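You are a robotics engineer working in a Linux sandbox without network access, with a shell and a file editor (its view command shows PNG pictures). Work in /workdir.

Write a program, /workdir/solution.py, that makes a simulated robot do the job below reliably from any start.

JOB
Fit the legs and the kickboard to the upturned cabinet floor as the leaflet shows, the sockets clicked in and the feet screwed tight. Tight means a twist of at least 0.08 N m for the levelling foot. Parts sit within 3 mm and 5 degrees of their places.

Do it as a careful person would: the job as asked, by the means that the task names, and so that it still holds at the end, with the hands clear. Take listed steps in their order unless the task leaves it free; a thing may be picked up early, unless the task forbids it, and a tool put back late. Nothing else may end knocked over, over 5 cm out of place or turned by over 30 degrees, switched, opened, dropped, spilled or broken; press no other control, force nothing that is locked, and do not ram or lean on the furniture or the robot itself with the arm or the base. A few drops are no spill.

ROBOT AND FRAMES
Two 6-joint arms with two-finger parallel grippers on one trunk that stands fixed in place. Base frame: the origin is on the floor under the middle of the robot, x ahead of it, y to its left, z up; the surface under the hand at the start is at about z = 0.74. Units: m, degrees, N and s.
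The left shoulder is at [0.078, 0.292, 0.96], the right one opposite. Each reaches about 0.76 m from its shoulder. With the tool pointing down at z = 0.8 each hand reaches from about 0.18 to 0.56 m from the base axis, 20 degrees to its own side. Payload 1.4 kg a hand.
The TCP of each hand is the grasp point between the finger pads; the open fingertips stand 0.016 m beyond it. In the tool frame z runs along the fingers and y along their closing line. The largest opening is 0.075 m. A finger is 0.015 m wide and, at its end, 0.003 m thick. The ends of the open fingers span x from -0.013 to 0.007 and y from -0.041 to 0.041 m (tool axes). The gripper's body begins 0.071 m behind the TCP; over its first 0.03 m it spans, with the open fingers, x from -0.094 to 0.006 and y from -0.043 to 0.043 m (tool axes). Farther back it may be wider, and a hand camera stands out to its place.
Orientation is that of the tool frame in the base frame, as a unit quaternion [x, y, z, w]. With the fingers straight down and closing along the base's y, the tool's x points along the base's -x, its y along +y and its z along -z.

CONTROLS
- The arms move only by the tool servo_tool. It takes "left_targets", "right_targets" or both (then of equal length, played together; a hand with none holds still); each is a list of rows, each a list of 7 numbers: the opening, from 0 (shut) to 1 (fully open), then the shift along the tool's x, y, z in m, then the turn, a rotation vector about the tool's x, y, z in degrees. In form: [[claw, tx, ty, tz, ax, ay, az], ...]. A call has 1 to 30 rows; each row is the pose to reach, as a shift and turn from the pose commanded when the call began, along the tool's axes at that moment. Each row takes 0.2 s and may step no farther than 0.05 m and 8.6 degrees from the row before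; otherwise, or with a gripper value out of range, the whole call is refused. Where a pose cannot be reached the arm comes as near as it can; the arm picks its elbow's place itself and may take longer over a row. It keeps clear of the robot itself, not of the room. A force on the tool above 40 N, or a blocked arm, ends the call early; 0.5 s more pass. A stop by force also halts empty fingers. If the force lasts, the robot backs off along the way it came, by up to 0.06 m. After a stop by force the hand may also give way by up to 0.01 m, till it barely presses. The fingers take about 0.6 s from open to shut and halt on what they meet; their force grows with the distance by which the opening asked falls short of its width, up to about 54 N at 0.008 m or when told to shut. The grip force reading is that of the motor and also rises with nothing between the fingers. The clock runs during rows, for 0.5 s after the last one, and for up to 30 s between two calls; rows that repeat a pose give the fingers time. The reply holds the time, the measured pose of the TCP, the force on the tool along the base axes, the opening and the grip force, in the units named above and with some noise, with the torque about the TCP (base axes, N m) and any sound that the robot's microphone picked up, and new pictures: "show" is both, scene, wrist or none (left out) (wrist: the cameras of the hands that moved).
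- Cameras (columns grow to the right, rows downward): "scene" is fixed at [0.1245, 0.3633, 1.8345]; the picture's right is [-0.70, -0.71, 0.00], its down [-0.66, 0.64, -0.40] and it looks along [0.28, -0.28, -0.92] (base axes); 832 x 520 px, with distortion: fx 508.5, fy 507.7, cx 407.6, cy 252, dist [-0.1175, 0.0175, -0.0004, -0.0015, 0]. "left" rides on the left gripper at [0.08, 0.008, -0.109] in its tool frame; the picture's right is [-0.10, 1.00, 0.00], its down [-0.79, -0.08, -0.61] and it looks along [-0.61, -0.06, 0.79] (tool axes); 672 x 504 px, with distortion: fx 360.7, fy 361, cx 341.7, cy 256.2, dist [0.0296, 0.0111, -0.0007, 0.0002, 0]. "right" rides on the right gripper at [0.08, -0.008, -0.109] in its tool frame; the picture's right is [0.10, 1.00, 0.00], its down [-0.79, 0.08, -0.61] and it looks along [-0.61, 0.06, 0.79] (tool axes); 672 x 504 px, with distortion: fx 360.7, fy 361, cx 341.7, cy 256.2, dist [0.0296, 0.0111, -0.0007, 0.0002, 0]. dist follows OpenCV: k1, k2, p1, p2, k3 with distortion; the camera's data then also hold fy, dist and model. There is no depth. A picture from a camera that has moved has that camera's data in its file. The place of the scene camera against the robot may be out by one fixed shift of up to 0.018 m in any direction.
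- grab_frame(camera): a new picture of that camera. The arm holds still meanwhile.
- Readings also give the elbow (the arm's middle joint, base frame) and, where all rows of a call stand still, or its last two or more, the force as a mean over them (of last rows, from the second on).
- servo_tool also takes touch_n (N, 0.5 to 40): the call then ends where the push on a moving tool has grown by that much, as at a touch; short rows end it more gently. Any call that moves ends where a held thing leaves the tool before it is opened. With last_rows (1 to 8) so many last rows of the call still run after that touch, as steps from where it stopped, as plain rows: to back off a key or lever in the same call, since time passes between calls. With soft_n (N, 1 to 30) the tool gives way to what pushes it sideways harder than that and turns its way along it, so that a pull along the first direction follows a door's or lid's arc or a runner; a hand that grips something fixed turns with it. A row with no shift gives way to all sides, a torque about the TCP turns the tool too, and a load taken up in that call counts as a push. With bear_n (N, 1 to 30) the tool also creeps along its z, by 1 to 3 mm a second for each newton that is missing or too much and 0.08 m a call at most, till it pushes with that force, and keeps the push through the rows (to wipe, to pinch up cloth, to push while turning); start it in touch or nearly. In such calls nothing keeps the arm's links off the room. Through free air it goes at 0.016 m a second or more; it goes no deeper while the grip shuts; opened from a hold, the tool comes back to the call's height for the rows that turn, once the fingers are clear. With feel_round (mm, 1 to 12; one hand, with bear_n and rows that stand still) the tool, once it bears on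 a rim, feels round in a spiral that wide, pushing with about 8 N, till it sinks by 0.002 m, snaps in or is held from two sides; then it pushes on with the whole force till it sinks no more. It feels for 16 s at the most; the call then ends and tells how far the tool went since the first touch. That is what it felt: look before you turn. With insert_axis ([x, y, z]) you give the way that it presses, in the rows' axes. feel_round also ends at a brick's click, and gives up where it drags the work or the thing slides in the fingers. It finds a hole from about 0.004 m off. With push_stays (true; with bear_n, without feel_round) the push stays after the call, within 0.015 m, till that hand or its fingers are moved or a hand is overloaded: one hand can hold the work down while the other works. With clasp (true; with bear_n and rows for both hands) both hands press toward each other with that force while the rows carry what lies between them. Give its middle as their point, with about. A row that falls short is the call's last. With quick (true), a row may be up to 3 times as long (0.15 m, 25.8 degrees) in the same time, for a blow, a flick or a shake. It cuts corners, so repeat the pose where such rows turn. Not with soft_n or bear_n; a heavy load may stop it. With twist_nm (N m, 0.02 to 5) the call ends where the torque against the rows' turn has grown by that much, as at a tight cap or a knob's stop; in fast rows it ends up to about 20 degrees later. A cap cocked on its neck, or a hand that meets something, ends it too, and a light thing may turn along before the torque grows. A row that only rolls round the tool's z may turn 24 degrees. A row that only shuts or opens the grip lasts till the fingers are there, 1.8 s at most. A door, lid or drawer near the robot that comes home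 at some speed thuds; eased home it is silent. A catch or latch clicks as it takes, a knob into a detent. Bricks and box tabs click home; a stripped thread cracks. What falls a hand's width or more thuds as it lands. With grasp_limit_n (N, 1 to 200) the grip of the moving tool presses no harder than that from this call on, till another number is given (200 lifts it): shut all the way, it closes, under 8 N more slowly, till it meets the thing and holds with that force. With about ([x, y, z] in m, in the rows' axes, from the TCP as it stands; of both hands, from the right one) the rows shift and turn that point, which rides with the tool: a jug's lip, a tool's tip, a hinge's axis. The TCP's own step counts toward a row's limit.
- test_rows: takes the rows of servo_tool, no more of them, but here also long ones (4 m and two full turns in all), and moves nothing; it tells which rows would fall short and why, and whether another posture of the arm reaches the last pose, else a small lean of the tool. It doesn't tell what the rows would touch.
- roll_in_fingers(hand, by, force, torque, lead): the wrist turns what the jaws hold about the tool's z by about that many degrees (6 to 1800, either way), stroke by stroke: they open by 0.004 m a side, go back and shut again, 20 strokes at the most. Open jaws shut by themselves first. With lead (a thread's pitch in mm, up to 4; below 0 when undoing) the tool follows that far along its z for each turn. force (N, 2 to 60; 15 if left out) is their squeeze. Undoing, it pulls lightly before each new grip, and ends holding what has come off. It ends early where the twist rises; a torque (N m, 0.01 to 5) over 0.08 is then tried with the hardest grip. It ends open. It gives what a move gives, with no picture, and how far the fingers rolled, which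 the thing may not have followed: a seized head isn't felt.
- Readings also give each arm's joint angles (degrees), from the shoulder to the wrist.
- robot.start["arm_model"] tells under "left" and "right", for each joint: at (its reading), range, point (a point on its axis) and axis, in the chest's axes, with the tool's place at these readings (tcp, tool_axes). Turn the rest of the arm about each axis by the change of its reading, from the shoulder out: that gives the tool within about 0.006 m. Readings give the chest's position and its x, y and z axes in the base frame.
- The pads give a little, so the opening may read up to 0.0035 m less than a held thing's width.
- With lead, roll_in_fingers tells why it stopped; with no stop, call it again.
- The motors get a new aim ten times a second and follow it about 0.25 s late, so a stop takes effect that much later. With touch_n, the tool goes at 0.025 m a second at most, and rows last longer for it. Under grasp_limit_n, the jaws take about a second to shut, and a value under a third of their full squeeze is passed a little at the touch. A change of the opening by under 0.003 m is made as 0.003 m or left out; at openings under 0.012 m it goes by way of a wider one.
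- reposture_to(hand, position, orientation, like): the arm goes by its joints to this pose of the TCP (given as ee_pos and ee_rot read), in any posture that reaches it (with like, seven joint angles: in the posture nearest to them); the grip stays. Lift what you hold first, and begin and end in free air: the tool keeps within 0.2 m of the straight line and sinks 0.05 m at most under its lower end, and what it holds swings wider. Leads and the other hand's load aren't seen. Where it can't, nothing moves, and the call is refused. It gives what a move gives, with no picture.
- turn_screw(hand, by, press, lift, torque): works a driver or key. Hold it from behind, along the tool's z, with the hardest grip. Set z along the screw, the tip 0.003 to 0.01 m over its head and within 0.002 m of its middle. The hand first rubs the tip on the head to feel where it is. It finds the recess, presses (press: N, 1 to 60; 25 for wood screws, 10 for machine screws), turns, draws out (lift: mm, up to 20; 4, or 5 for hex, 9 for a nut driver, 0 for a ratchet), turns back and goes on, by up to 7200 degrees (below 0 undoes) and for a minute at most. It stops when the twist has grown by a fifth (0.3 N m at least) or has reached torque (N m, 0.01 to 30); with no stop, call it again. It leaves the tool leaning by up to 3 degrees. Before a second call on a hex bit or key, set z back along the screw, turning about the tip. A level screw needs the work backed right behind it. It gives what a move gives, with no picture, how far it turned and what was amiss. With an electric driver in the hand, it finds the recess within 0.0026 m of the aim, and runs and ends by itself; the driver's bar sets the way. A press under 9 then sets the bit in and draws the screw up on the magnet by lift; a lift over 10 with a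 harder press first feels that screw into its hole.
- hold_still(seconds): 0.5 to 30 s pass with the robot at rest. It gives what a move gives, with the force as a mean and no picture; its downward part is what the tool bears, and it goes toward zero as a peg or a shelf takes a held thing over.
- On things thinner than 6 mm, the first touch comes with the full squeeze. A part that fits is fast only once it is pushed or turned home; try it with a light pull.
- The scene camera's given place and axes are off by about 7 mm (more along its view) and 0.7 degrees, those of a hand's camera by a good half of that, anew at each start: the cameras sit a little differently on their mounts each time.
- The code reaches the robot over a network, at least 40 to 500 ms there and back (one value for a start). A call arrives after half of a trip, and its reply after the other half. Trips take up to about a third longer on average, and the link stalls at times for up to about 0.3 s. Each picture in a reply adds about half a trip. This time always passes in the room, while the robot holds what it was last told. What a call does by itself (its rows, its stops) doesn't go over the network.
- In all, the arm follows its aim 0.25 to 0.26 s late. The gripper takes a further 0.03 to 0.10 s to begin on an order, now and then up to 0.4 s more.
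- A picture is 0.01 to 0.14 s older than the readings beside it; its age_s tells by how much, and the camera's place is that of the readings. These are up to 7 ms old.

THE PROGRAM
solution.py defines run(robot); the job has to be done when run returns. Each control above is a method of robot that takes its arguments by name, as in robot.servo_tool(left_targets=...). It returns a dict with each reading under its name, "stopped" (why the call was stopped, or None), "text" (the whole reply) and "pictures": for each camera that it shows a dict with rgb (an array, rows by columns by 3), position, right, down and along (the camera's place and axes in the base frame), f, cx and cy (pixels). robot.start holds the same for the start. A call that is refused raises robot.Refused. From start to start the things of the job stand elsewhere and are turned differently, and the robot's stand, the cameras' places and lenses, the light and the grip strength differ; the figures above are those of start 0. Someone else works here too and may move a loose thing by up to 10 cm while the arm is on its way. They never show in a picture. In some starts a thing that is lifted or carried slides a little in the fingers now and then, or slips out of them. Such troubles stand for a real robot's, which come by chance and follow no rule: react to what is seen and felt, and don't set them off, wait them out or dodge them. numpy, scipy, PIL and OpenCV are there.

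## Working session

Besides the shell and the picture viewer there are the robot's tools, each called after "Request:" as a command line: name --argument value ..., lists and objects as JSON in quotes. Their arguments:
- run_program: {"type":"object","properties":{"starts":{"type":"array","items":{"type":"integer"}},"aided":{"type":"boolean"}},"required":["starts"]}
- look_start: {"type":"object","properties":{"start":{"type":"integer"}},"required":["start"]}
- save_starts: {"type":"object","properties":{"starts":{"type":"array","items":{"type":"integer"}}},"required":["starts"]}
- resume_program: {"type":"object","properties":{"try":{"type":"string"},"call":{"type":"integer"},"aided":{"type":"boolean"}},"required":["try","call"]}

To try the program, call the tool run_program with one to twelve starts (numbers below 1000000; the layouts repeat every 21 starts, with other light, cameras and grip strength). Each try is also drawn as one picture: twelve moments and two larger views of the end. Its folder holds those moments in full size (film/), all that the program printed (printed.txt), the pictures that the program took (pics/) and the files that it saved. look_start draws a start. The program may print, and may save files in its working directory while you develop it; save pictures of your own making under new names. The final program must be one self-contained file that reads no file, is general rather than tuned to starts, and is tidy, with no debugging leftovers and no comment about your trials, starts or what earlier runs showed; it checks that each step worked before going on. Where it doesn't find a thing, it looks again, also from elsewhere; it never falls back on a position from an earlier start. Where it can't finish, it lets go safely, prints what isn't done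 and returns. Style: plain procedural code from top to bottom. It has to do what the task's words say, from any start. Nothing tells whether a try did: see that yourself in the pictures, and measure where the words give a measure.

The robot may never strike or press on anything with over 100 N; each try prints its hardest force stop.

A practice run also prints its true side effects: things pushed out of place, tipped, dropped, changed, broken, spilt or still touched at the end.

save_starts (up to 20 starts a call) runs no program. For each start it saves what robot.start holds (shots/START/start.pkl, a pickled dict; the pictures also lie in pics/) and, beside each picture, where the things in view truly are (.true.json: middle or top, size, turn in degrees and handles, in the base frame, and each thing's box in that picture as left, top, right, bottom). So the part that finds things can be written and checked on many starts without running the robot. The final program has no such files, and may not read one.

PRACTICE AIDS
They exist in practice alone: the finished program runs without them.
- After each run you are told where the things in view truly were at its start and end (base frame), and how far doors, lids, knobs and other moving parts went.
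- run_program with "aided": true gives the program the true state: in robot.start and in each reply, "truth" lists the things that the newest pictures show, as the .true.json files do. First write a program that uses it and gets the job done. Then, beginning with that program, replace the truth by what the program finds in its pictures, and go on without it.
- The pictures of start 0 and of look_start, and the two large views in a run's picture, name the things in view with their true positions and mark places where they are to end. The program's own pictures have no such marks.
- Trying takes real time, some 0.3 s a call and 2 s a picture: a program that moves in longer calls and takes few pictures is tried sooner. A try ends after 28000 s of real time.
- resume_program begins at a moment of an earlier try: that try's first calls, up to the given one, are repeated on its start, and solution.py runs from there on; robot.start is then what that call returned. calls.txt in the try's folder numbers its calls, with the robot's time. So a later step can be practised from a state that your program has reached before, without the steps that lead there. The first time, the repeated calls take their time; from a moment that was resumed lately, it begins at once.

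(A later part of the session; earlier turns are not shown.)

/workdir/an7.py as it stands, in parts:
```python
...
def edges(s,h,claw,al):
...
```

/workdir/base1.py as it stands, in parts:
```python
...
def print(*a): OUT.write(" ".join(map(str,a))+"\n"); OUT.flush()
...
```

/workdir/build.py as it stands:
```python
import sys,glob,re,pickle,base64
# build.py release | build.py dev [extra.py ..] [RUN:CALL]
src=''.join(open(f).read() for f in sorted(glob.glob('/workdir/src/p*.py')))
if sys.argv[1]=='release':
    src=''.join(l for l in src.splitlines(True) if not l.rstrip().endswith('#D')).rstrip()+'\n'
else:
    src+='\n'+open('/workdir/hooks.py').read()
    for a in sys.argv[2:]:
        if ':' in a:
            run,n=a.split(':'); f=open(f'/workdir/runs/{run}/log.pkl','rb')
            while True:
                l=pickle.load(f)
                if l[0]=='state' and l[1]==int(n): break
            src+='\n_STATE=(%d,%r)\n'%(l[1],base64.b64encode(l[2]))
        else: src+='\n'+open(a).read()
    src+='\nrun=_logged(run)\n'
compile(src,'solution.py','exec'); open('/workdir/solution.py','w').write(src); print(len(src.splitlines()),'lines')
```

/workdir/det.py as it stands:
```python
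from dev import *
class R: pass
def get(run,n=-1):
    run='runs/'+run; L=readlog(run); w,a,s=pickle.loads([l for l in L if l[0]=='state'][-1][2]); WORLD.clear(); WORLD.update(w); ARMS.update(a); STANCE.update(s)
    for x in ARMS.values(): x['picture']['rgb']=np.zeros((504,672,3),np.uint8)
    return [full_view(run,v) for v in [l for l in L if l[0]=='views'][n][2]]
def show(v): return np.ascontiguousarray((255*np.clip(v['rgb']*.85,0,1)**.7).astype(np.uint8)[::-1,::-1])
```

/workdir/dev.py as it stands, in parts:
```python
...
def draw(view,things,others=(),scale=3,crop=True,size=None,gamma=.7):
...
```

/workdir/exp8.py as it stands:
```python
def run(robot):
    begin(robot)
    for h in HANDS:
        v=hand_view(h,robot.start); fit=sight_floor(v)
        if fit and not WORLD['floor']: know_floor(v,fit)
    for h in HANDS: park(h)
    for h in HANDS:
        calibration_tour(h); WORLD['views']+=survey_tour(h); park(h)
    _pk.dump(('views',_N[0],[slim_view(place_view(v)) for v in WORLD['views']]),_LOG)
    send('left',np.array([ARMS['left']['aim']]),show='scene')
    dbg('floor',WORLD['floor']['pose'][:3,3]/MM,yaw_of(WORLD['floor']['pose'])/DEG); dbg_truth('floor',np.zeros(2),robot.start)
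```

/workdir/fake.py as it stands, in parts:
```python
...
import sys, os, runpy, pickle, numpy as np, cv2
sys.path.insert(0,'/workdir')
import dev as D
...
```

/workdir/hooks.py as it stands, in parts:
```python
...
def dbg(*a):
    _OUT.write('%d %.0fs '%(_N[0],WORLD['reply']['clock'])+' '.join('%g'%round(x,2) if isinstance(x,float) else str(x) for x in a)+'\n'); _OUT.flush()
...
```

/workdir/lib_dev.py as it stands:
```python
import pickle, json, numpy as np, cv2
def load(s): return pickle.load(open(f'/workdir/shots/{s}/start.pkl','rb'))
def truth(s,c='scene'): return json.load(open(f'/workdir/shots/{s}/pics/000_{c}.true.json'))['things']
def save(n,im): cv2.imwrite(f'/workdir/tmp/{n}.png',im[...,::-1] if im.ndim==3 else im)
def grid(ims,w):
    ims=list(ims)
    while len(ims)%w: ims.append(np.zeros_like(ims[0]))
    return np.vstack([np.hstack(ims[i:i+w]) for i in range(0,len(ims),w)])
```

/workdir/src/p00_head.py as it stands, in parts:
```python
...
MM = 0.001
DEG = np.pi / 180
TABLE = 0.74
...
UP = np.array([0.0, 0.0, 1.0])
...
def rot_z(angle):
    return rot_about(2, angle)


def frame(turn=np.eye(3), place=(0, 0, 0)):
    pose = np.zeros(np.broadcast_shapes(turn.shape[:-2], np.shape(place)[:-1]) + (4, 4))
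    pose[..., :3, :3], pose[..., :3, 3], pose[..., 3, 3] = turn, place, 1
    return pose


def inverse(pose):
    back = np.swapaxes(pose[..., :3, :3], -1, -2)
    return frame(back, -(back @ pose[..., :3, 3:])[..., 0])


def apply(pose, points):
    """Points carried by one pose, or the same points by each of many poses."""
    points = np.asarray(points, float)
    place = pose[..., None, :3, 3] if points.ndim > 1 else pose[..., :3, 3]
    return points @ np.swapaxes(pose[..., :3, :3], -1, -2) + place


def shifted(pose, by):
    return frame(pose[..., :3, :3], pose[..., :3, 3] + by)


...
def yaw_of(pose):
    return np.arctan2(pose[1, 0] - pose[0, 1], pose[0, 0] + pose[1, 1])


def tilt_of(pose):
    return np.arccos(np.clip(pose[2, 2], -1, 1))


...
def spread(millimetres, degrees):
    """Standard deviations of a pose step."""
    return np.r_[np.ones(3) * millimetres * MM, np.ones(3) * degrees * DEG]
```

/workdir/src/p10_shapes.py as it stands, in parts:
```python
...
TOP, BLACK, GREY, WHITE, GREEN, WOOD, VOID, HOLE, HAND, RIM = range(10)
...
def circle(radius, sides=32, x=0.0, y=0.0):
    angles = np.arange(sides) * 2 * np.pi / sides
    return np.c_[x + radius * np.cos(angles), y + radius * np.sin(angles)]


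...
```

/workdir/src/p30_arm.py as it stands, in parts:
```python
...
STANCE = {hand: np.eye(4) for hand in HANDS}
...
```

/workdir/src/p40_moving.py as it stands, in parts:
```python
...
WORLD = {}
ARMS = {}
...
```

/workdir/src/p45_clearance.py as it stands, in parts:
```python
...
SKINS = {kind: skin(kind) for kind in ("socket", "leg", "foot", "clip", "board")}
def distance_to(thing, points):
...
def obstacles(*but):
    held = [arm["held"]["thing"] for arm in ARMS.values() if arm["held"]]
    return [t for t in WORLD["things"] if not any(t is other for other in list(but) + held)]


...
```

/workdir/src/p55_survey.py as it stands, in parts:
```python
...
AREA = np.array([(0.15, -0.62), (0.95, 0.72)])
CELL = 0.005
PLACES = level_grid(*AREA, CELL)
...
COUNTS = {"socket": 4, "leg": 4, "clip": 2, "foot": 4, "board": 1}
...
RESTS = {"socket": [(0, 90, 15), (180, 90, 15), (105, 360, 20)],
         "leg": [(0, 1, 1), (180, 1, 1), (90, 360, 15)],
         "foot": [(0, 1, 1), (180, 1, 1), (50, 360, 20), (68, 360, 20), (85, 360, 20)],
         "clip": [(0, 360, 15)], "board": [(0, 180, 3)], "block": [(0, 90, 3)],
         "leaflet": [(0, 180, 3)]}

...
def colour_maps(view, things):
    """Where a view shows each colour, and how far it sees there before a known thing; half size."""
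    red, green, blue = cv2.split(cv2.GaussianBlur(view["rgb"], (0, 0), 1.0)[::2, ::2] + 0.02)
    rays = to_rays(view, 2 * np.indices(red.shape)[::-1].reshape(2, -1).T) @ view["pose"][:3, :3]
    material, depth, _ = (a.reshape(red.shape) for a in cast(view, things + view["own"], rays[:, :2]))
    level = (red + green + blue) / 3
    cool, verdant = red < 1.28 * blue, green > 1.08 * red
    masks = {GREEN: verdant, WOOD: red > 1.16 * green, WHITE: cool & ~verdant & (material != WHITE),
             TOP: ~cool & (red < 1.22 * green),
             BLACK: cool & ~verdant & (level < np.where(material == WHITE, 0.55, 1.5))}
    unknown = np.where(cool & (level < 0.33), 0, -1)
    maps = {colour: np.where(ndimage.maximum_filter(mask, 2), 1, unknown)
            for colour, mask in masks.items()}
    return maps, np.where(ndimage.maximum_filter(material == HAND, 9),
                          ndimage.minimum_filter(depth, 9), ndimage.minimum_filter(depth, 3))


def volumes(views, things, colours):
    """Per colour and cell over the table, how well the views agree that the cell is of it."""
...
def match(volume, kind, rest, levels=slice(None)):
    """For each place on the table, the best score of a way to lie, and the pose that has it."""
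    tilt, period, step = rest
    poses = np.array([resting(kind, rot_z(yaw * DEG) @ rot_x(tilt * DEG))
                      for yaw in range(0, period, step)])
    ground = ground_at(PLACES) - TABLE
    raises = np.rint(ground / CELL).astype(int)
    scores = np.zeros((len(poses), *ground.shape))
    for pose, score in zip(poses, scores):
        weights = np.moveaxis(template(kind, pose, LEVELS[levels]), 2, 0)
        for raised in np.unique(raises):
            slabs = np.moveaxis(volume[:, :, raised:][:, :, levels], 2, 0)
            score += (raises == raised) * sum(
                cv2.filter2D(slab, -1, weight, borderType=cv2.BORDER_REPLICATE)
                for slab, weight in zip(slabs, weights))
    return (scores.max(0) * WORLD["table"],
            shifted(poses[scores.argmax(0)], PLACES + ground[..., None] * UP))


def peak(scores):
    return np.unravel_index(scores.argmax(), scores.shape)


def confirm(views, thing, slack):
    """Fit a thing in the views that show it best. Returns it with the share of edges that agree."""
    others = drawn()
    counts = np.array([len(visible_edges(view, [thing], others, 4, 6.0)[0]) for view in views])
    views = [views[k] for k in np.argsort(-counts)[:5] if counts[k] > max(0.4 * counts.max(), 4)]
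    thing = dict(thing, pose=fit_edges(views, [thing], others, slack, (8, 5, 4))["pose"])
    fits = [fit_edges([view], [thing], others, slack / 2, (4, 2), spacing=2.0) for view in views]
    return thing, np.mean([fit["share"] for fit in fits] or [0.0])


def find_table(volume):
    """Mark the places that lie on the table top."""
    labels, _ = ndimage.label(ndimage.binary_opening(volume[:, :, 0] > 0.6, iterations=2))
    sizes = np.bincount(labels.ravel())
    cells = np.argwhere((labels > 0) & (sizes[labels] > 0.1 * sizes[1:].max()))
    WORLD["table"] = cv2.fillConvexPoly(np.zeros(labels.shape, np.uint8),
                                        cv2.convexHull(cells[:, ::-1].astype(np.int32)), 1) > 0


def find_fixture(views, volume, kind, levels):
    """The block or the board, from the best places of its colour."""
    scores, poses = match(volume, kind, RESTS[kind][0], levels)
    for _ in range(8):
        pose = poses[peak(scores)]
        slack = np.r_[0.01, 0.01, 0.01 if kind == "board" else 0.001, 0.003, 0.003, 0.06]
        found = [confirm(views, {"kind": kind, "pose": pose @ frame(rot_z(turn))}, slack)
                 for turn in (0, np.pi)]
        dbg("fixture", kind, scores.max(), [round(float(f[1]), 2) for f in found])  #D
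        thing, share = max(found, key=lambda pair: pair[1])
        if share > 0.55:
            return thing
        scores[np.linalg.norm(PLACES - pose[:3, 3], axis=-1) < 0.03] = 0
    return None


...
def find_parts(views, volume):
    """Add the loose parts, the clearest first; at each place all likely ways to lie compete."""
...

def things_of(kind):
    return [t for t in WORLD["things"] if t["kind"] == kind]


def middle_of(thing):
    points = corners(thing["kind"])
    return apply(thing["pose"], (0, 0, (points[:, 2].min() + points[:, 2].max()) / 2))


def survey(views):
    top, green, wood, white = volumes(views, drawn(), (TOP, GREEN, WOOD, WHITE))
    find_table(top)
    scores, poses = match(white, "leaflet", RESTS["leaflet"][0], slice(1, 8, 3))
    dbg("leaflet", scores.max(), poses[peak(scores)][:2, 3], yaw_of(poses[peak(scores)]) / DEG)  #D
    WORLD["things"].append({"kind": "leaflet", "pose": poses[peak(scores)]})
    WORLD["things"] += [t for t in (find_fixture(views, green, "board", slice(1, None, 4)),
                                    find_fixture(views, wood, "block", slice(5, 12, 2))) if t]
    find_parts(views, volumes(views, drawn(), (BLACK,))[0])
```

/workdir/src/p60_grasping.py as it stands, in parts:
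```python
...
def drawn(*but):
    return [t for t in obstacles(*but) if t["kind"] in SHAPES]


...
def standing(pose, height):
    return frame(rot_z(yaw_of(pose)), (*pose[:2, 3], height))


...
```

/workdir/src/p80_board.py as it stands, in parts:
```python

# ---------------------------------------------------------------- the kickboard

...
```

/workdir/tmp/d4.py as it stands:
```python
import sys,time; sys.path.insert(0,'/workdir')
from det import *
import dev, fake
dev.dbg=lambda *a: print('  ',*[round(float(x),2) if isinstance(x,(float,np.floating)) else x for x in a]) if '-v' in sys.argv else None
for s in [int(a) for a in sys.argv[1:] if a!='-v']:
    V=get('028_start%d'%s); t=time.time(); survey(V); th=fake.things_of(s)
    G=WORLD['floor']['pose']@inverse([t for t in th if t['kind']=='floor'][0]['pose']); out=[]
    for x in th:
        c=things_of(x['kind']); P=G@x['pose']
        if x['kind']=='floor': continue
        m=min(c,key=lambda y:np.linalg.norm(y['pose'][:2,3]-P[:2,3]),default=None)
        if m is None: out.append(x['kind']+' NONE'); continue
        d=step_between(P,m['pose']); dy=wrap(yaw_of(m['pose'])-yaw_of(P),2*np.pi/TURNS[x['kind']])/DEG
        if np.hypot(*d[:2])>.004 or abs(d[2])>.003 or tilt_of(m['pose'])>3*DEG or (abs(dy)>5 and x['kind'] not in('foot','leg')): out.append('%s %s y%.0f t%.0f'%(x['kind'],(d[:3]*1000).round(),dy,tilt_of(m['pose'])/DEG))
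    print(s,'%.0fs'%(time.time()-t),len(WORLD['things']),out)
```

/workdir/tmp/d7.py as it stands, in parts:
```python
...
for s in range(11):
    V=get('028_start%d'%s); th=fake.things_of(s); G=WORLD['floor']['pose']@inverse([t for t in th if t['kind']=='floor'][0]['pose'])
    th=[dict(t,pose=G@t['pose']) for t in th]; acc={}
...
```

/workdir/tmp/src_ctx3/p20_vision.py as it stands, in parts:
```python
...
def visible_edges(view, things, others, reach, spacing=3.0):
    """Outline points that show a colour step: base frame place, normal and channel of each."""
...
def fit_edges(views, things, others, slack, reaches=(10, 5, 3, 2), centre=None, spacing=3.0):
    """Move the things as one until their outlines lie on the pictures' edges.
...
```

```bash
cd /workdir; python3 - <<'E'
import re
f='src/p55_survey.py'; s=open(f).read()
a=s.index('    level = (red + green + blue) / 3'); b=s.index('    return maps, np.where(')
s=s[:a]+'''    level = (red + green + blue) / 3
    dark, cool, verdant = level < 0.36, red < 1.18 * blue, green > 1.06 * red
    masks = {GREEN: verdant & ~dark, WOOD: red > 1.16 * green, TOP: ~cool & (red < 1.22 * green),
             WHITE: (red < 1.25 * blue) & ~verdant & (material != WHITE),
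             BLACK: dark | cool & ~verdant & ((level < 0.55) | (material != WHITE))}
    maps = {colour: np.where(ndimage.maximum_filter(mask, 2), 1, np.where(dark, 0, -1))
            for colour, mask in masks.items()}
'''+s[b:]
s=s.replace('"leg": [(0, 1, 1), (180, 1, 1), (90, 360, 15)]','"leg": [(0, 1, 1), (90, 360, 15)]')
s=s.replace('''    return (scores.max(0) * WORLD["table"],
            shifted(poses[scores.argmax(0)], PLACES + ground[..., None] * UP))''','''    return (scores.max(0) * (WORLD["table"] > -0.03),
            shifted(poses[scores.argmax(0)], PLACES + ground[..., None] * UP))''')
s=s.replace('''    """Mark the places that lie on the table top."""''','''    """For each place, how far it lies within the table's edge."""''')
s=s.replace('''    WORLD["table"] = cv2.fillConvexPoly(np.zeros(labels.shape, np.uint8),
                                        cv2.convexHull(cells[:, ::-1].astype(np.int32)), 1) > 0
''','''    sides = ConvexHull(PLACES[tuple(cells.T)][:, :2]).equations
    WORLD["table"] = -(PLACES[..., :2] @ sides[:, :2].T + sides[:, 2]).max(-1)
''')
a=s.index('def survey(views)')
s=s[:a]+'''def survey(views):
    top, green, wood = volumes(views, drawn(), (TOP, GREEN, WOOD))
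    find_table(top)
    WORLD["things"] += [t for t in (find_fixture(views, green, "board", slice(1, None, 4)),
                                    find_fixture(views, wood, "block", slice(5, 12, 2))) if t]
    white, = volumes(views, drawn(), (WHITE,))
    scores, poses = match(white, "leaflet", RESTS["leaflet"][0], slice(0, 3))
    dbg("leaflet", scores.max(), poses[peak(scores)][:2, 3], yaw_of(poses[peak(scores)]) / DEG)  #D
    WORLD["things"].append({"kind": "leaflet", "pose": poses[peak(scores)]})
    find_parts(views, volumes(views, drawn(), (BLACK,))[0])


'''
open(f,'w').write(s)
E
cat > tmp/d5.py <<'E'
import sys,time; sys.path.insert(0,'/workdir')
from det import *
import fake,dev
dev.dbg=lambda *a:None
ims=[]
def pic(a): return np.repeat(np.clip(a*255,0,255)[:,:,None],3,2).astype(np.uint8)
for s in map(int,sys.argv[1:]):
    views=get('028_start%d'%s)
    top, green, wood = volumes(views, drawn(), (TOP, GREEN, WOOD))
    find_table(top)
    WORLD["things"] += [t for t in (find_fixture(views, green, "board", slice(1, None, 4)),find_fixture(views, wood, "block", slice(5, 12, 2))) if t]
    white, = volumes(views, drawn(), (WHITE,))
    scores, poses = match(white, "leaflet", RESTS["leaflet"][0], slice(0, 3)); P=poses[peak(scores)]; print(s,scores.max(),P[:2,3],yaw_of(P)/DEG,len(WORLD['things']))
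    th=fake.things_of(s); G=WORLD['floor']['pose']@inverse([t for t in th if t['kind']=='floor'][0]['pose'])
    for a in (top[...,0],white[...,1]):
        im=pic(a); im[WORLD['table']<0,2]=160
        im=cv2.resize(im,None,fx=1.5,fy=1.5)
        for t in th:
            p=((G@t['pose'])[:2,3]-AREA[0])/CELL*1.5; cv2.circle(im,(int(p[1]),int(p[0])),2,(255,0,0),-1)
        c=(apply(P,np.array([(-210,-97,0),(210,-97,0),(210,97,0),(-210,97,0)])*MM)[:,:2]-AREA[0])/CELL*1.5
        cv2.polylines(im,[c[:,::-1].astype(np.int32)],True,(0,255,0),1)
        ims.append(im[::-1,::-1])
save('a',grid(ims,4))
E
time python3 tmp/d5.py 0 1 2 3 4 5 6 7 8 10
```

```text
0 0.4556134045124054 [ 0.76 -0.21] 90.0 3
1 0.4577043652534485 [ 0.79 -0.17] 90.0 3
2 0.4302228093147278 [ 0.84 -0.03] 90.0 3
3 0.4285561442375183 [ 0.83 -0.22] 87.0 3
4 0.4367433786392212 [ 0.84 -0.14] 93.0 3
5 0.4325721263885498 [ 0.75 -0.25] 96.0 3
6 0.4201534390449524 [ 0.8  -0.11] 93.0 3
7 0.359979510307312 [ 0.84 -0.11] 81.0 3
8 0.4844427704811096 [ 0.73 -0.2 ] 90.0 3
10 0.5039553046226501 [ 0.76 -0.08] 93.0 3
real	3m0.841s
user	5m18.927s
sys	0m0.739s
```

View /workdir/tmp/a.png

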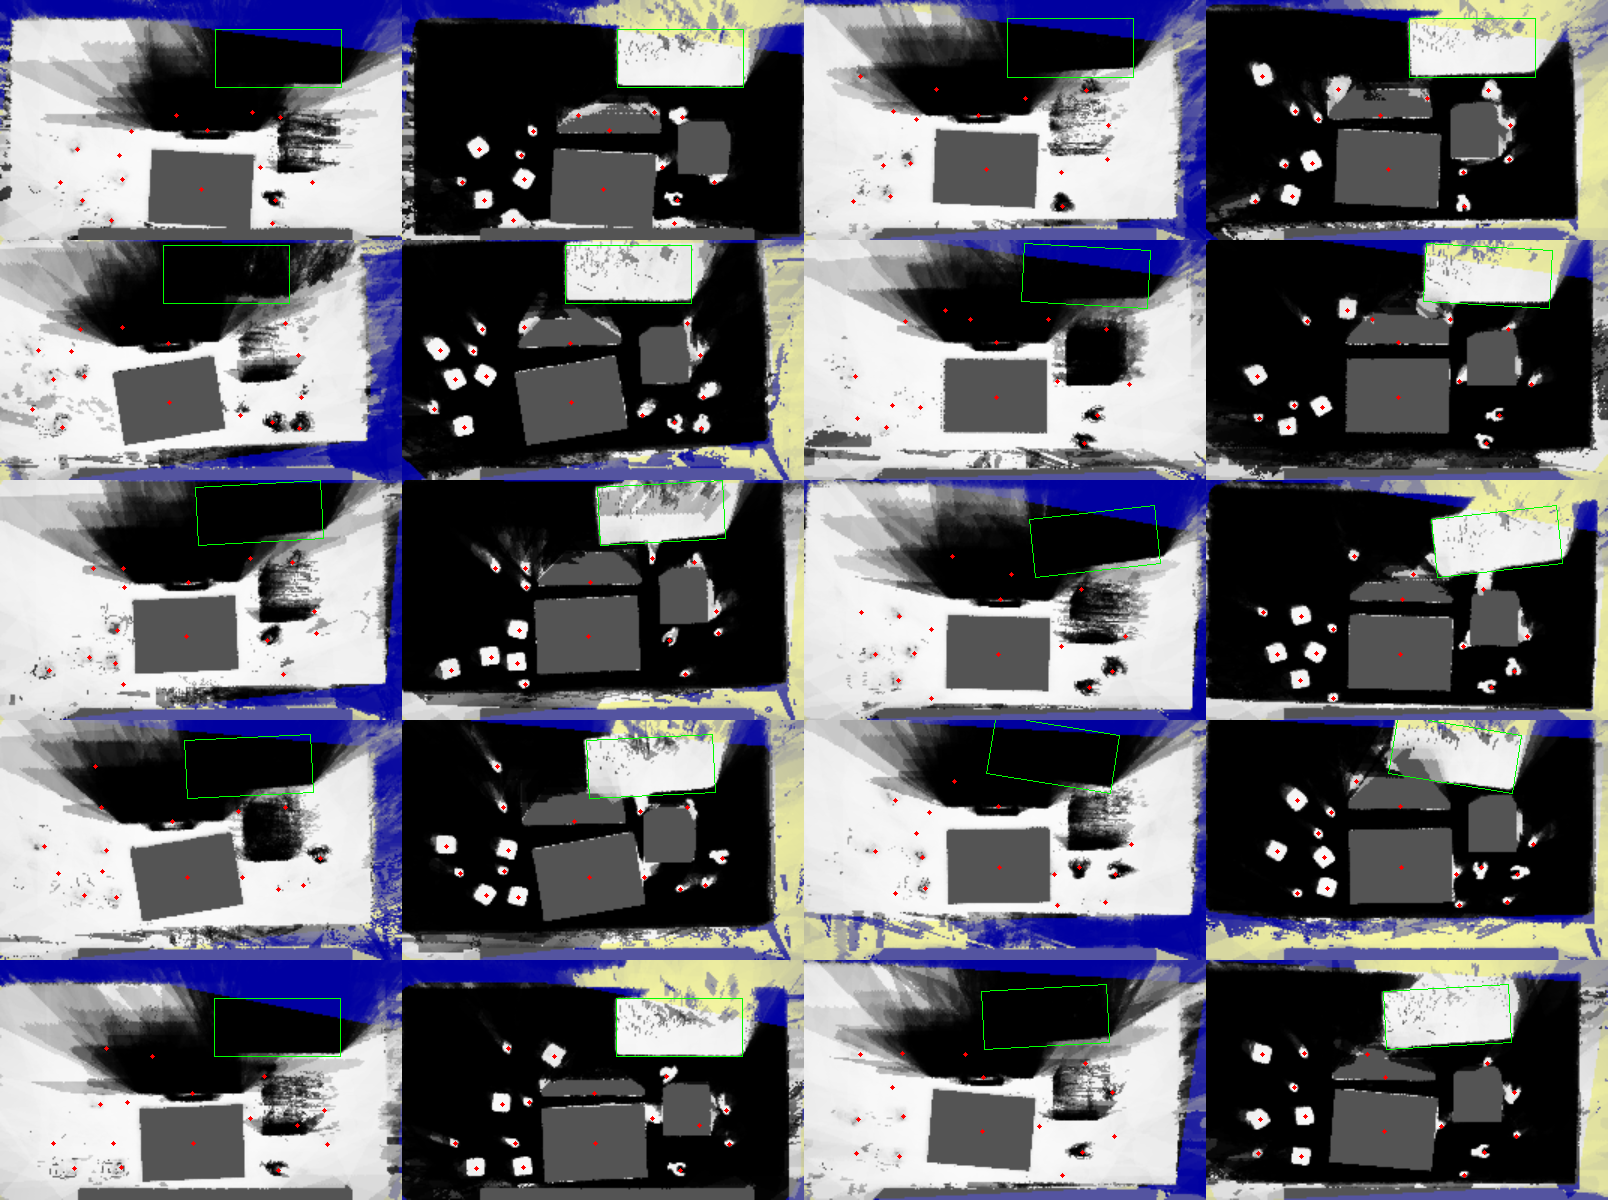

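```bash
cd /workdir; python3 - <<'E'
f='src/p55_survey.py'; s=open(f).read()
a=s.index('def find_table('); b=s.index('def find_fixture(')
s=s[:a]+s[b:]
s=s.replace('''    return (scores.max(0) * (WORLD["table"] > -0.03),
            shifted(poses[scores.argmax(0)], PLACES + ground[..., None] * UP))''','''    return scores.max(0), shifted(poses[scores.argmax(0)], PLACES + ground[..., None] * UP)''')
s=s.replace('''    top, green, wood = volumes(views, drawn(), (TOP, GREEN, WOOD))
    find_table(top)
''','''    green, wood = volumes(views, drawn(), (GREEN, WOOD))
''')
s=s.replace(''', TOP: ~cool & (red < 1.22 * green),''',',')
s=s.replace('"leaflet": [(0, 180, 3)]','"leaflet": [(0, 180, 2)]')
open(f,'w').write(s)
E
export OMP_NUM_THREADS=1 OPENBLAS_NUM_THREADS=1; (python3 tmp/d4.py 0 1 2 3 4 5 -v > tmp/o1.txt 2>&1 &  python3 tmp/d4.py 6 7 8 9 10 -v > tmp/o2.txt 2>&1; wait); grep -hv "^   part" tmp/o1.txt tmp/o2.txt
```

```text
   fixture board 0.39 [0.72, 0.87]
   fixture block 0.41 [0.99, 0.99]
   leaflet 0.46 [ 0.75 -0.21] 88.0
0 52s 18 []
   fixture board 0.37 [0.76, 0.8]
   fixture block 0.42 [0.97, 0.97]
   leaflet 0.46 [ 0.79 -0.17] 88.0
1 48s 18 ['clip [-3. -3.  1.] y-1 t0', 'foot [-4. -1.  1.] y-1 t0']
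   fixture board 0.38 [0.77, 0.83]
   fixture block 0.32 [1.0, 1.0]
   leaflet 0.45 [ 0.84 -0.04] 88.0
2 49s 18 ['leg [-4. -1.  1.] y-13 t0']
   fixture board 0.34 [0.74, 0.79]
   fixture block 0.32 [0.83, 0.84]
   leaflet 0.44 [ 0.83 -0.22] 88.0
3 50s 18 []
   fixture board 0.38 [0.75, 0.83]
   fixture block 0.44 [1.0, 1.0]
   leaflet 0.43 [ 0.84 -0.14] 92.0
4 50s 18 []
   fixture board 0.38 [0.79, 0.83]
   fixture block 0.45 [1.0, 1.0]
   leaflet 0.43 [ 0.75 -0.25] 96.0
5 50s 18 ['foot [68. -2. 13.] y-8 t58']
   fixture board 0.37 [0.76, 0.76]
   fixture block 0.43 [0.97, 0.97]
   leaflet 0.42 [ 0.8 -0.1] 92.0
6 52s 18 []
   fixture board 0.35 [0.75, 0.79]
   fixture block 0.42 [1.0, 1.0]
   leaflet 0.36 [ 0.84 -0.11] 80.0
7 46s 18 ['socket [-5.  1.  1.] y1 t0']
   fixture board 0.44 [0.74, 0.86]
   fixture block 0.38 [0.76, 0.76]
   leaflet 0.5 [ 0.72 -0.2 ] 88.0
8 54s 18 ['foot [-16. -21.  26.] y3 t54']
   fixture board 0.37 [0.83, 0.85]
   fixture block 0.37 [0.27, 0.25]
   fixture block 0.37 [0.35, 0.33]
   fixture block 0.36 [0.29, 0.3]
   fixture block 0.36 [1.0, 1.0]
   leaflet 0.45 [ 0.77 -0.04] 88.0
9 47s 18 []
   fixture board 0.39 [0.79, 0.82]
   fixture block 0.47 [1.0, 1.0]
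   leaflet 0.5 [ 0.76 -0.08] 92.0
10 49s 18 []
```

```bash
cd /workdir
python3 - <<'E'
import sys; sys.path.insert(0,'/workdir')
from lib_dev import *
for s in range(21):
    T=truth(s); d={}
    for t in T: d.setdefault(t['name'].split()[-1],[]).append(t)
    f=d['floor'][0]; b=d['kickboard'][0]
    print(s,'floor',f['centre'][:2],f['yaw'],'board',b['centre'][:2],b['yaw'],'|',' '.join('%s%s'%(k[0] if k!='foot' else 'F',[(round(t['centre'][0]*1000),round(t['centre'][1]*1000))+((t['tilt'],) if t['tilt']>3 else ()) for t in d.get(k,[])]) for k in ('socket','leg','clip','foot')).replace(', ',',').replace('),(',' ').replace('[(','[').replace(')]',']'))
E
```

```text
0 floor [0.317, 0.049] -93.0 board [0.509, 0.03] -90.0 | s[214,350 280,447 348,312 450,465] l[508,284 565,135 429,325 339,521] c[285,-186 561,-202] F[574,-118 342,-320 206,-189 393,-145]
1 floor [0.381, 0.108] -94.0 board [0.559, 0.13] -90.0 | s[408,361 298,431 652,271 699,521] l[285,553 555,337 402,452 580,415] c[264,-141 635,-241] F[616,-25 409,-296 522,-301 368,-142]
2 floor [0.419, 0.135] -83.0 board [0.609, 0.13] -90.0 | s[610,566 350,497 517,415 509,518] l[675,282 602,454 412,594 672,421] c[323,-297 326,-209] F[415,-303 365,-100 557,-301 664,-262]
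3 floor [0.43, 0.08] -90.0 board [0.609, 0.08] -90.0 | s[500,549 397,334 720,250 328,445] l[688,168 681,384 358,543 401,426] c[369,-245 284,-206] F[484,-125 690,-94 475,-365 656,-285]
4 floor [0.434, 0.091] 91.0 board [0.609, 0.08] -90.0 | s[350,330 333,551 459,321 371,417] l[278,305 603,293 668,393 666,293] c[422,-186 663,-277] F[506,-339 298,-229 432,-342 687,-131]
5 floor [0.38, 0.08] -90.0 board [0.559, 0.08] -90.0 | s[374,362 282,411 368,491 496,415] l[227,299 457,307 504,542 702,244] c[278,-213 344,-297] F[411,-129 603,-189,83 451,-342 646,44]
6 floor [0.425, 0.086] -82.0 board [0.609, 0.13] -90.0 | s[366,323 375,432 523,355 544,558] l[804,383 453,370 668,366 451,517] c[641,-255 483,-348] F[423,-98 378,-215 642,-91 390,-300]
7 floor [0.461, 0.073] -88.0 board [0.659, 0.08] -90.0 | s[679,423 387,318 489,329 508,488] l[642,311 370,417 569,350 746,228] c[453,-193 448,-324] F[337,-123 440,-112 546,-364 352,-282]
8 floor [0.345, 0.077] -88.0 board [0.509, 0.08] -90.0 | s[268,316 266,472 637,210 479,384] l[484,297 347,344 664,364 348,543] c[258,-197 574,-173] F[430,-115,53 341,-370 405,-270 454,-362]
9 floor [0.38, 0.18] -90.0 board [0.559, 0.18] -90.0 | s[401,563 574,463 330,414 671,362] l[262,506 654,543 468,422 583,574] c[279,-70 278,-264] F[246,60 496,-9 618,-180 445,-271]
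10 floor [0.385, 0.131] -94.0 board [0.559, 0.13] -90.0 | s[295,404 417,545 428,394 634,539] l[525,431 302,550 638,191 641,400] c[317,-194 511,-299] F[375,-312 616,-210 242,-138 404,-60]
11 floor [0.339, -0.006] -88.0 board [0.509, 0.03] -90.0 | s[292,323 432,417 576,386 224,471] l[590,279 432,317 333,432 585,64] c[271,-256 230,-349] F[211,-85 308,-395 388,-406 580,-290]
12 floor [0.377, 0.032] -91.0 board [0.559, 0.03] -90.0 | s[355,290 281,501 478,306 444,471] l[675,424 533,434 678,89 630,321] c[342,-190 315,-308] F[593,-263 250,-190 635,-124 411,-397]
13 floor [0.431, 0.104] -88.0 board [0.609, 0.08] -90.0 | s[386,558 336,421 588,368 497,505] l[666,100 740,328 467,335 617,509] c[461,-373 556,-340] F[640,-338 664,-207 316,-336 371,-162]
14 floor [0.364, -0.006] -91.0 board [0.559, 0.03] -90.0 | s[294,355 605,441 429,257 391,478] l[678,14 608,257 744,248 461,363] c[283,-434 514,-414] F[277,-288 365,-402 625,-227 630,-112]
15 floor [0.38, -0.02] -90.0 board [0.559, -0.02] -90.0 | s[414,445 398,263 310,275 631,197] l[629,-21 592,344 256,420 491,209] c[268,-256 352,-273] F[627,-398 600,-310,71 456,-234 345,-465]
16 floor [0.372, 0.029] -93.0 board [0.559, 0.03] -90.0 | s[513,265 485,385 387,393 632,411] l[261,441 388,280 748,339 708,163] c[610,-401 375,-243] F[254,-199 597,-229 267,-360 464,-422]
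17 floor [0.439, -0.021] -96.0 board [0.609, -0.02] -90.0 | s[529,266 811,247 327,284 700,145] l[447,359 452,219 569,350 426,440] c[398,-341 317,-292] F[457,-259,5 665,-316 372,-448 476,-454]
18 floor [0.397, 0.132] -91.0 board [0.559, 0.13] -90.0 | s[650,356 298,390 493,399 389,419] l[622,190 336,519 663,288 601,543] c[281,-124 376,-161] F[455,-140 402,-52 240,-219 588,-95]
19 floor [0.414, 0.028] -91.0 board [0.609, 0.03] -90.0 | s[348,298 442,452 539,335 536,445] l[332,364 689,331 441,282 599,262] c[402,-234 334,-377] F[297,-200 660,-356 486,-393 676,-44]
20 floor [0.432, 0.029] 84.0 board [0.609, 0.03] -90.0 | s[631,290 656,437 735,60 370,365] l[774,143 303,263 477,442 512,324] c[376,-392 303,-244] F[669,-189 518,-404 688,-313 415,-243]
```

```bash
cd /workdir; grep -n "^5 \|foot" tmp/o1.txt | tail -42; python3 -c "
from lib_dev import *
for s in (5,8,15): print([t for t in truth(s) if 'foot' in t['name'] and t['tilt']>3])"
```

```text
293:   part [ 510. -330.  772.] foot 50 0.44 0.41
294:   part [ 510. -330.  772.] foot 68 0.5 0.3
295:   part [ 510. -330.  772.] foot 85 0.46 0.27
304:   part [ 395. -140.  772.] foot 0 0.81 0.95
305:   part [ 395. -140.  772.] foot 50 0.62 0.33
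306:   part [ 395. -140.  772.] foot 68 0.55 0.31
307:   part [ 395. -140.  772.] foot 85 0.58 0.31
313:   part [370. 350. 759.] foot 180 0.66 0.31
314:   part [370. 350. 759.] foot 50 0.5 0.36
315:   part [370. 350. 759.] foot 68 0.65 0.39
316:   part [370. 350. 759.] foot 85 0.62 0.4
321:   part [370. 480. 759.] foot 180 0.63 0.35
322:   part [370. 480. 759.] foot 68 0.65 0.43
323:   part [370. 480. 759.] foot 85 0.62 0.4
328:   part [495. 400. 759.] foot 180 0.6 0.29
329:   part [495. 400. 759.] foot 68 0.66 0.39
330:   part [495. 400. 759.] foot 85 0.62 0.35
335:   part [280. 405. 759.] foot 180 0.62 0.34
336:   part [280. 405. 759.] foot 68 0.64 0.41
337:   part [280. 405. 759.] foot 85 0.62 0.35
339:   part [505. 530. 788.] foot 0 0.51 0.26
342:   part [ 430. -355.  772.] foot 0 0.69 0.93
343:   part [ 430. -355.  772.] foot 50 0.47 0.33
344:   part [ 430. -355.  772.] foot 68 0.52 0.3
345:   part [ 430. -355.  772.] foot 85 0.48 0.27
346:   part [ 615. -216.  765.] foot 180 0.5 0.38
347:   part [ 615. -216.  765.] foot 50 0.5 0.34
348:   part [ 615. -216.  765.] foot 68 0.6 0.56
349:   part [ 615. -216.  765.] foot 85 0.61 0.44
350:   part [ 621. -205.  760.] foot 180 0.49 0.32
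351:   part [ 621. -205.  760.] foot 50 0.51 0.53
352:   part [ 621. -205.  760.] foot 68 0.58 0.61
353:   part [ 621. -205.  760.] foot 85 0.55 0.47
354:   part [ 421. -151.  766.] foot 50 0.52 0.52
355:   part [ 421. -151.  766.] foot 68 0.45 0.44
356:   part [ 421. -151.  766.] foot 85 0.42 0.45
357:   part [463. 381. 765.] foot 85 0.45 0.44
358:   part [635.  30. 772.] foot 0 0.45 1.0
359:   part [635.  30. 772.] foot 50 0.32 0.37
360:   part [635.  30. 772.] foot 68 0.31 0.29
361:   part [635.  30. 772.] foot 85 0.31 0.3
362:5 50s 18 ['foot [68. -2. 13.] y-8 t58']
[{'name': 'levelling foot', 'centre': [0.603, -0.189, 0.764], 'size': [0.054, 0.054, 0.064], 'yaw': -86.0, 'tilt': 83, 'foot_top_z': [0.723, 0.805], 'box': [493, 301, 538, 339]}]
[{'name': 'levelling foot', 'centre': [0.43, -0.115, 0.766], 'size': [0.054, 0.054, 0.064], 'yaw': 44.0, 'tilt': 53, 'foot_top_z': [0.723, 0.809], 'box': [417, 310, 442, 342]}]
[{'name': 'levelling foot', 'centre': [0.6, -0.31, 0.759], 'size': [0.054, 0.054, 0.064], 'yaw': 74.0, 'tilt': 71, 'foot_top_z': [0.714, 0.805], 'box': [531, 296, 564, 324]}]
```

```bash
cd /workdir; cat > tmp/d8.py <<'E'
import sys,time; sys.path.insert(0,'/workdir')
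from det import *
import dev; dev.dbg=lambda *a:None
ims=[]
for s in (5,8):
    V=get('028_start%d'%s); survey(V); pickle.dump(WORLD['things'],open('tmp/things%d.pkl'%s,'wb'))
    t=max(things_of('foot'),key=lambda t:tilt_of(t['pose'])); o=drawn(t); print(t['pose'])
    counts=np.array([len(visible_edges(v,[t],o,4,6.0)[0]) for v in V])
    ims+=[draw(V[k],[t],o,size=300)[::-1,::-1] for k in np.argsort(-counts)[:5]]
save('a',grid(ims,5))
E
python3 tmp/d8.py
```

```text
[[-0.03  0.53 -0.85  0.65]
 [-0.99 -0.1  -0.02 -0.21]
 [-0.1   0.84  0.53  0.74]
 [ 0.    0.    0.    1.  ]]
[[-0.77 -0.44  0.47  0.41]
 [ 0.63 -0.4   0.67 -0.14]
 [-0.1   0.81  0.58  0.75]
 [ 0.    0.    0.    1.  ]]
```

View /workdir/tmp/a.png

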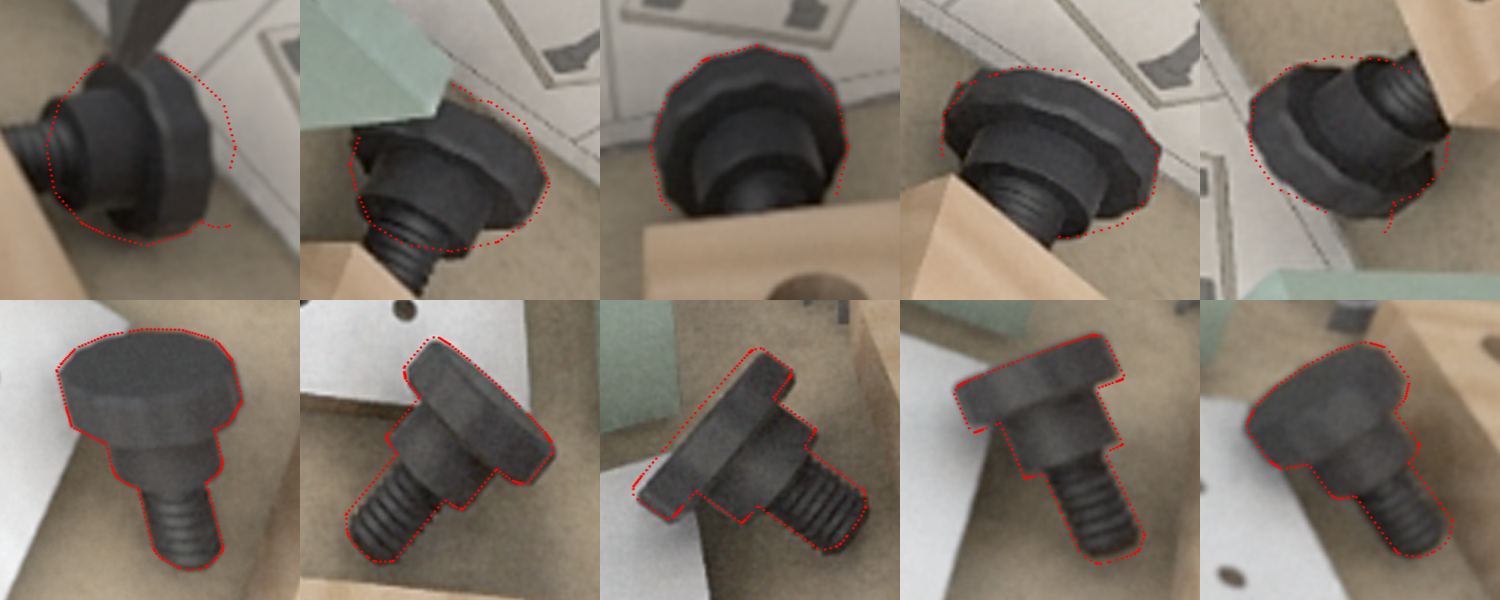

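```bash
cd /workdir; python3 - <<'E'
import re,collections
for f in ('tmp/o1.txt','tmp/o2.txt'):
    g=collections.OrderedDict()
    for l in open(f):
        m=re.match(r'\s+part \[(.*)\] (\w+) (\d+) ([\d.]+) ([\d.]+)',l)
        if m: g.setdefault(m[1],[]).append((float(m[5]),float(m[4]),m[2],m[3]))
        elif re.match(r'\d',l):
            print(l.split()[0],' '.join('%s%s:%.2f/%.2f'%(b[2][0],'' if b[3]=='0' else b[3],b[0],b[1]) for b in (max(v) for v in g.values()))); g.clear()
E
```

```text
0 l:0.94/0.85 l:0.97/0.84 s:0.93/0.80 l:0.84/0.79 c:0.84/0.79 f:0.96/0.77 s:0.95/0.76 s:0.96/0.76 c:0.84/0.67 f:0.89/0.65 s:0.85/0.58 f:0.85/0.55 l:0.94/0.55 f:0.97/0.52
1 c:0.82/0.82 l:0.96/0.82 f:0.94/0.82 l:0.78/0.77 l:0.95/0.75 s:0.96/0.75 f:0.97/0.75 s:0.94/0.74 l:0.96/0.72 f:0.95/0.67 c:0.74/0.62 s:0.94/0.62 f68:0.51/0.40 f85:0.46/0.47 f:0.99/0.47 s:0.91/0.45
2 l:0.89/0.82 f:0.99/0.82 f:0.96/0.80 c:0.77/0.80 l:0.92/0.77 s:0.93/0.77 s:0.96/0.75 f:0.92/0.74 c:0.81/0.73 s:0.98/0.73 l:0.85/0.68 s:0.95/0.68 l:0.75/0.66 f:0.95/0.64
3 l:0.90/0.80 s:0.83/0.77 f:0.93/0.76 l:0.79/0.76 c:0.81/0.76 s:0.90/0.76 l:0.92/0.73 s:0.83/0.71 f:0.98/0.70 f:0.99/0.69 c:0.77/0.68 s:0.74/0.65 f68:0.55/0.51 f:0.98/0.50 l:0.90/0.50
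4 l:0.94/0.83 f:0.91/0.83 f:0.96/0.79 l:0.87/0.78 s:0.95/0.77 s:0.96/0.76 s:0.93/0.75 l:0.88/0.73 l:0.92/0.71 s:0.96/0.71 c:0.86/0.66 f:0.97/0.66 f:0.94/0.65 c:0.89/0.48
5 l:0.92/0.83 l:0.93/0.83 f:0.95/0.81 c:0.82/0.76 s:0.92/0.76 s:0.95/0.75 s:0.96/0.74 s:0.95/0.74 l:0.98/0.74 c:0.85/0.73 l:0.95/0.72 f:0.93/0.69 f68:0.56/0.60 f68:0.61/0.58 f50:0.52/0.52 f85:0.44/0.45 f:1.00/0.45
6 l:0.91/0.84 c:0.86/0.81 l:0.87/0.80 f:0.79/0.80 s:0.96/0.77 f:0.95/0.77 s:0.88/0.77 f:0.90/0.71 s:0.90/0.71 l:0.92/0.69 s:0.90/0.66 l:0.91/0.65 f:0.98/0.62 c:0.82/0.50
7 f:0.98/0.86 l:0.87/0.84 f:0.85/0.84 l:0.80/0.83 l:0.88/0.82 f:0.95/0.81 s:0.90/0.79 c:0.82/0.79 s:0.90/0.78 s:0.93/0.75 c:0.81/0.74 f:0.97/0.73 s:0.93/0.72 l:0.85/0.64
8 c:0.79/0.88 l:0.93/0.85 f:0.83/0.81 s:0.98/0.77 s:0.94/0.76 s:0.89/0.76 l:0.87/0.75 l:0.93/0.75 l:0.82/0.74 c:0.80/0.71 f:0.99/0.68 f50:0.91/0.66 s:0.93/0.67 f:0.96/0.66
9 f:0.94/0.84 l:0.82/0.81 l:0.96/0.77 f:0.96/0.76 f:0.98/0.76 f:0.90/0.75 s:0.92/0.74 c:0.76/0.74 c:0.78/0.72 l:0.94/0.72 s:0.89/0.71 l:0.98/0.70 s:0.90/0.70 s:0.96/0.55
10 l:0.83/0.82 f:0.99/0.82 f:0.76/0.81 f:0.93/0.80 f:0.97/0.79 s:0.97/0.79 l:0.91/0.78 c:0.87/0.78 s:0.93/0.77 l:0.98/0.72 s:0.93/0.71 s:0.97/0.70 c:0.82/0.58 l:0.78/0.45
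```

```bash
cd /workdir; python3 - <<'E'
f='src/p55_survey.py'; s=open(f).read()
a=s.index('def confirm('); b=s.index('def things_of(')
s=s[:a]+'''def fit_turned(views, thing, slack, reaches):
    """Fit a thing's edges; a leg's spigot and a foot's flats hardly show how they are turned."""
    others = drawn(thing)
    fit = fit_edges(views, [thing], others, slack, reaches)
    turns = {"leg": (-30, 30), "foot": (-10, 10)}.get(thing["kind"], ()) * (fit["share"] > 0.3)
    return max([fit] + [fit_edges(views, [dict(thing, pose=fit["pose"] @ frame(rot_z(turn * DEG)))],
                                  others, slack, (4, 3, reaches[-1])) for turn in turns],
               key=lambda fit: fit["share"])


def slack_of(thing):
    """How far a thing at rest may be from where it is thought to be."""
    if tilt_of(thing["pose"]) % np.pi > 2 * DEG and tilt_of(thing["pose"]) < 178 * DEG:
        return spread(10, 12)
    return np.r_[0.01, 0.01, 0.01 if thing["kind"] == "board" else 0.001, 0.004, 0.004, 0.2]


def confirm(views, thing):
    """Fit a thing in the views that show it best, and tell the share and count of agreeing edges."""
    others, slack = drawn(thing), slack_of(thing)
    counts = np.array([len(visible_edges(view, [thing], others, 4, 6.0)[0]) for view in views])
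    views = [views[k] for k in np.argsort(-counts)[:5] if counts[k] > max(0.4 * counts.max(), 4)]
    placed = dict(thing, pose=fit_turned(views, thing, slack, (12, 8, 5, 3))["pose"])
    fits = [fit_edges([view], [placed], others, slack / 3, (4, 2), spacing=2.0) for view in views]
    dbg("confirm", thing["kind"], (middle_of(placed) / MM).round(), tilt_of(placed["pose"]) / DEG, np.mean([f["share"] for f in fits] or [0.0]))  #D
    return dict(placed, share=np.mean([fit["share"] for fit in fits] or [0.0]),
                count=sum(fit["count"] for fit in fits))


def find_fixture(views, volume, kind, levels):
    """Add the block or the board, from the best places of its colour."""
    scores, poses = match(volume, kind, RESTS[kind][0], levels)
    for _ in range(8):
        pose = poses[peak(scores)]
        thing = max((confirm(views, {"kind": kind, "pose": pose @ frame(rot_z(turn))})
                     for turn in (0, np.pi)), key=lambda thing: thing["count"] * thing["share"])
        if thing["share"] > 0.58:
            WORLD["things"].append(thing)
            return
        scores[np.linalg.norm(PLACES - pose[:3, 3], axis=-1) < 0.02] = 0


def overlaps(thing, depth):
    points = apply(thing["pose"], SKINS[thing["kind"]])
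    return any(distance_to(other, points).min() < -depth for other in obstacles(thing)
               if other["kind"] in COUNTS)


def best_part(views, guesses):
    found = [confirm(views, thing) for thing in guesses if not overlaps(thing, 0.008)]
    return max((thing for thing in found if thing["share"] > 0.68 and not overlaps(thing, 0.005)),
               key=lambda thing: thing["share"], default=None)


def swung(thing, angle):
    """The thing turned about the vertical through its middle."""
    middle = middle_of(thing)
    return dict(thing, pose=frame(rot_z(angle), middle) @ shifted(thing["pose"], -middle))


def find_parts(views, volume):
    """Add the loose parts, the clearest first; at each place all likely ways to lie compete."""
    maps = []
    for kind in ("socket", "leg", "clip", "foot"):
        for rest in RESTS[kind] * (len(things_of(kind)) < COUNTS[kind]):
            scores, poses = match(volume, kind, rest)
            maps.append((kind, rest[0], scores, poses, middle_of({"kind": kind, "pose": poses})))
    for _ in range(45):
        maps = [m for m in maps if len(things_of(m[0])) < COUNTS[m[0]] and m[2].max() > 0.28]
        if not maps:
            break
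        most, middle = max(((m[2].max(), m[4][peak(m[2])]) for m in maps), key=lambda pair: pair[0])
        upright, fallen = [], []
        for kind, tilt, scores, poses, middles in maps:
            apart = np.linalg.norm((middles - middle)[..., :2], axis=-1)
            place = peak(scores * (apart < 0.02))
            if scores[place] > 0.65 * most:
                (fallen if tilt else upright).append({"kind": kind, "pose": poses[place]})
            scores[apart < 0.012] = 0
        dbg("part", (middle / MM).round(), most)  #D
        turned = [swung(thing, turn * DEG) for thing in fallen for turn in range(45, 360, 45)
                  if tilt_of(thing["pose"]) < 3 and most > 0.45]
        thing = best_part(views, upright) or best_part(views, fallen) or best_part(views, turned)
        if thing:
            WORLD["things"].append(thing)
            for _, _, scores, _, middles in maps:
                scores[distance_to(thing, middles) < 0.012] = 0


'''+s[b:]
a=s.index('def survey(views)')
s=s[:a]+'''def find_things(views):
    """Find all that isn't fitted anew."""
    WORLD["things"] = [t for t in WORLD["things"] if "seat" in t or t["kind"] in ("floor", "stand")]
    green, wood = volumes(views, drawn(), (GREEN, WOOD))
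    find_fixture(views, wood, "block", slice(5, 12, 2))
    if not things_of("board"):
        find_fixture(views, green, "board", slice(1, None, 4))
    if things_of("board") and not things_of("stand"):
        WORLD["things"].append({"kind": "stand",
                                "pose": standing(things_of("board")[0]["pose"], TABLE)})
    white, = volumes(views, drawn(), (WHITE,))
    scores, poses = match(white, "leaflet", RESTS["leaflet"][0], slice(0, 3))
    dbg("leaflet", scores.max(), poses[peak(scores)][:2, 3], yaw_of(poses[peak(scores)]) / DEG)  #D
    if scores.max() > 0.2:
        WORLD["things"].append({"kind": "leaflet", "pose": poses[peak(scores)]})
    find_parts(views, volumes(views, drawn(), (BLACK,))[0])


'''
open(f,'w').write(s)
E
sed -i 's/survey(V)/find_things(V)/' tmp/d4.py tmp/d8.py
python3 - <<'E'
f='/workdir/tmp/d4.py'; s=open(f).read()
s=s.replace("x['kind'] not in('foot','leg')","x['kind']!='foot'").replace("V=get('028_start%d'%s)","V=get(glob.glob('runs/02[89]_start%d'%s)[0][5:])").replace("import dev, fake","import dev, fake, glob")
s+="\n    pickle.dump((dict(WORLD,views=[]),{h:dict(a,picture={k:v for k,v in a['picture'].items() if k!='rgb'}) for h,a in ARMS.items()},STANCE),open('tmp/world%d.pkl'%s,'wb'))\n"
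open(f,'w').write(s)
E
python3 build.py dev exp8.py
export OMP_NUM_THREADS=1 OPENBLAS_NUM_THREADS=1; (python3 tmp/d4.py 0 1 2 3 4 5 -v > tmp/o1.txt 2>&1 &  python3 tmp/d4.py 6 7 8 9 10 -v > tmp/o2.txt 2>&1; wait); grep -hv "^   " tmp/o1.txt tmp/o2.txt
```

```text
1995 lines
Traceback (most recent call last):
  File "/workdir/tmp/d4.py", line 6, in <module>
  File "/workdir/src/p55_survey.py", line 248, in find_things
  File "/workdir/src/p55_survey.py", line 180, in find_fixture
  File "/workdir/src/p55_survey.py", line 180, in <genexpr>
  File "/workdir/src/p55_survey.py", line 168, in confirm
  File "/workdir/src/p55_survey.py", line 150, in fit_turned
TypeError: can't multiply sequence by non-int of type 'numpy.bool'
Traceback (most recent call last):
  File "/workdir/tmp/d4.py", line 6, in <module>
  File "/workdir/src/p55_survey.py", line 248, in find_things
  File "/workdir/src/p55_survey.py", line 180, in find_fixture
  File "/workdir/src/p55_survey.py", line 180, in <genexpr>
  File "/workdir/src/p55_survey.py", line 168, in confirm
  File "/workdir/src/p55_survey.py", line 150, in fit_turned
TypeError: can't multiply sequence by non-int of type 'numpy.bool'
```

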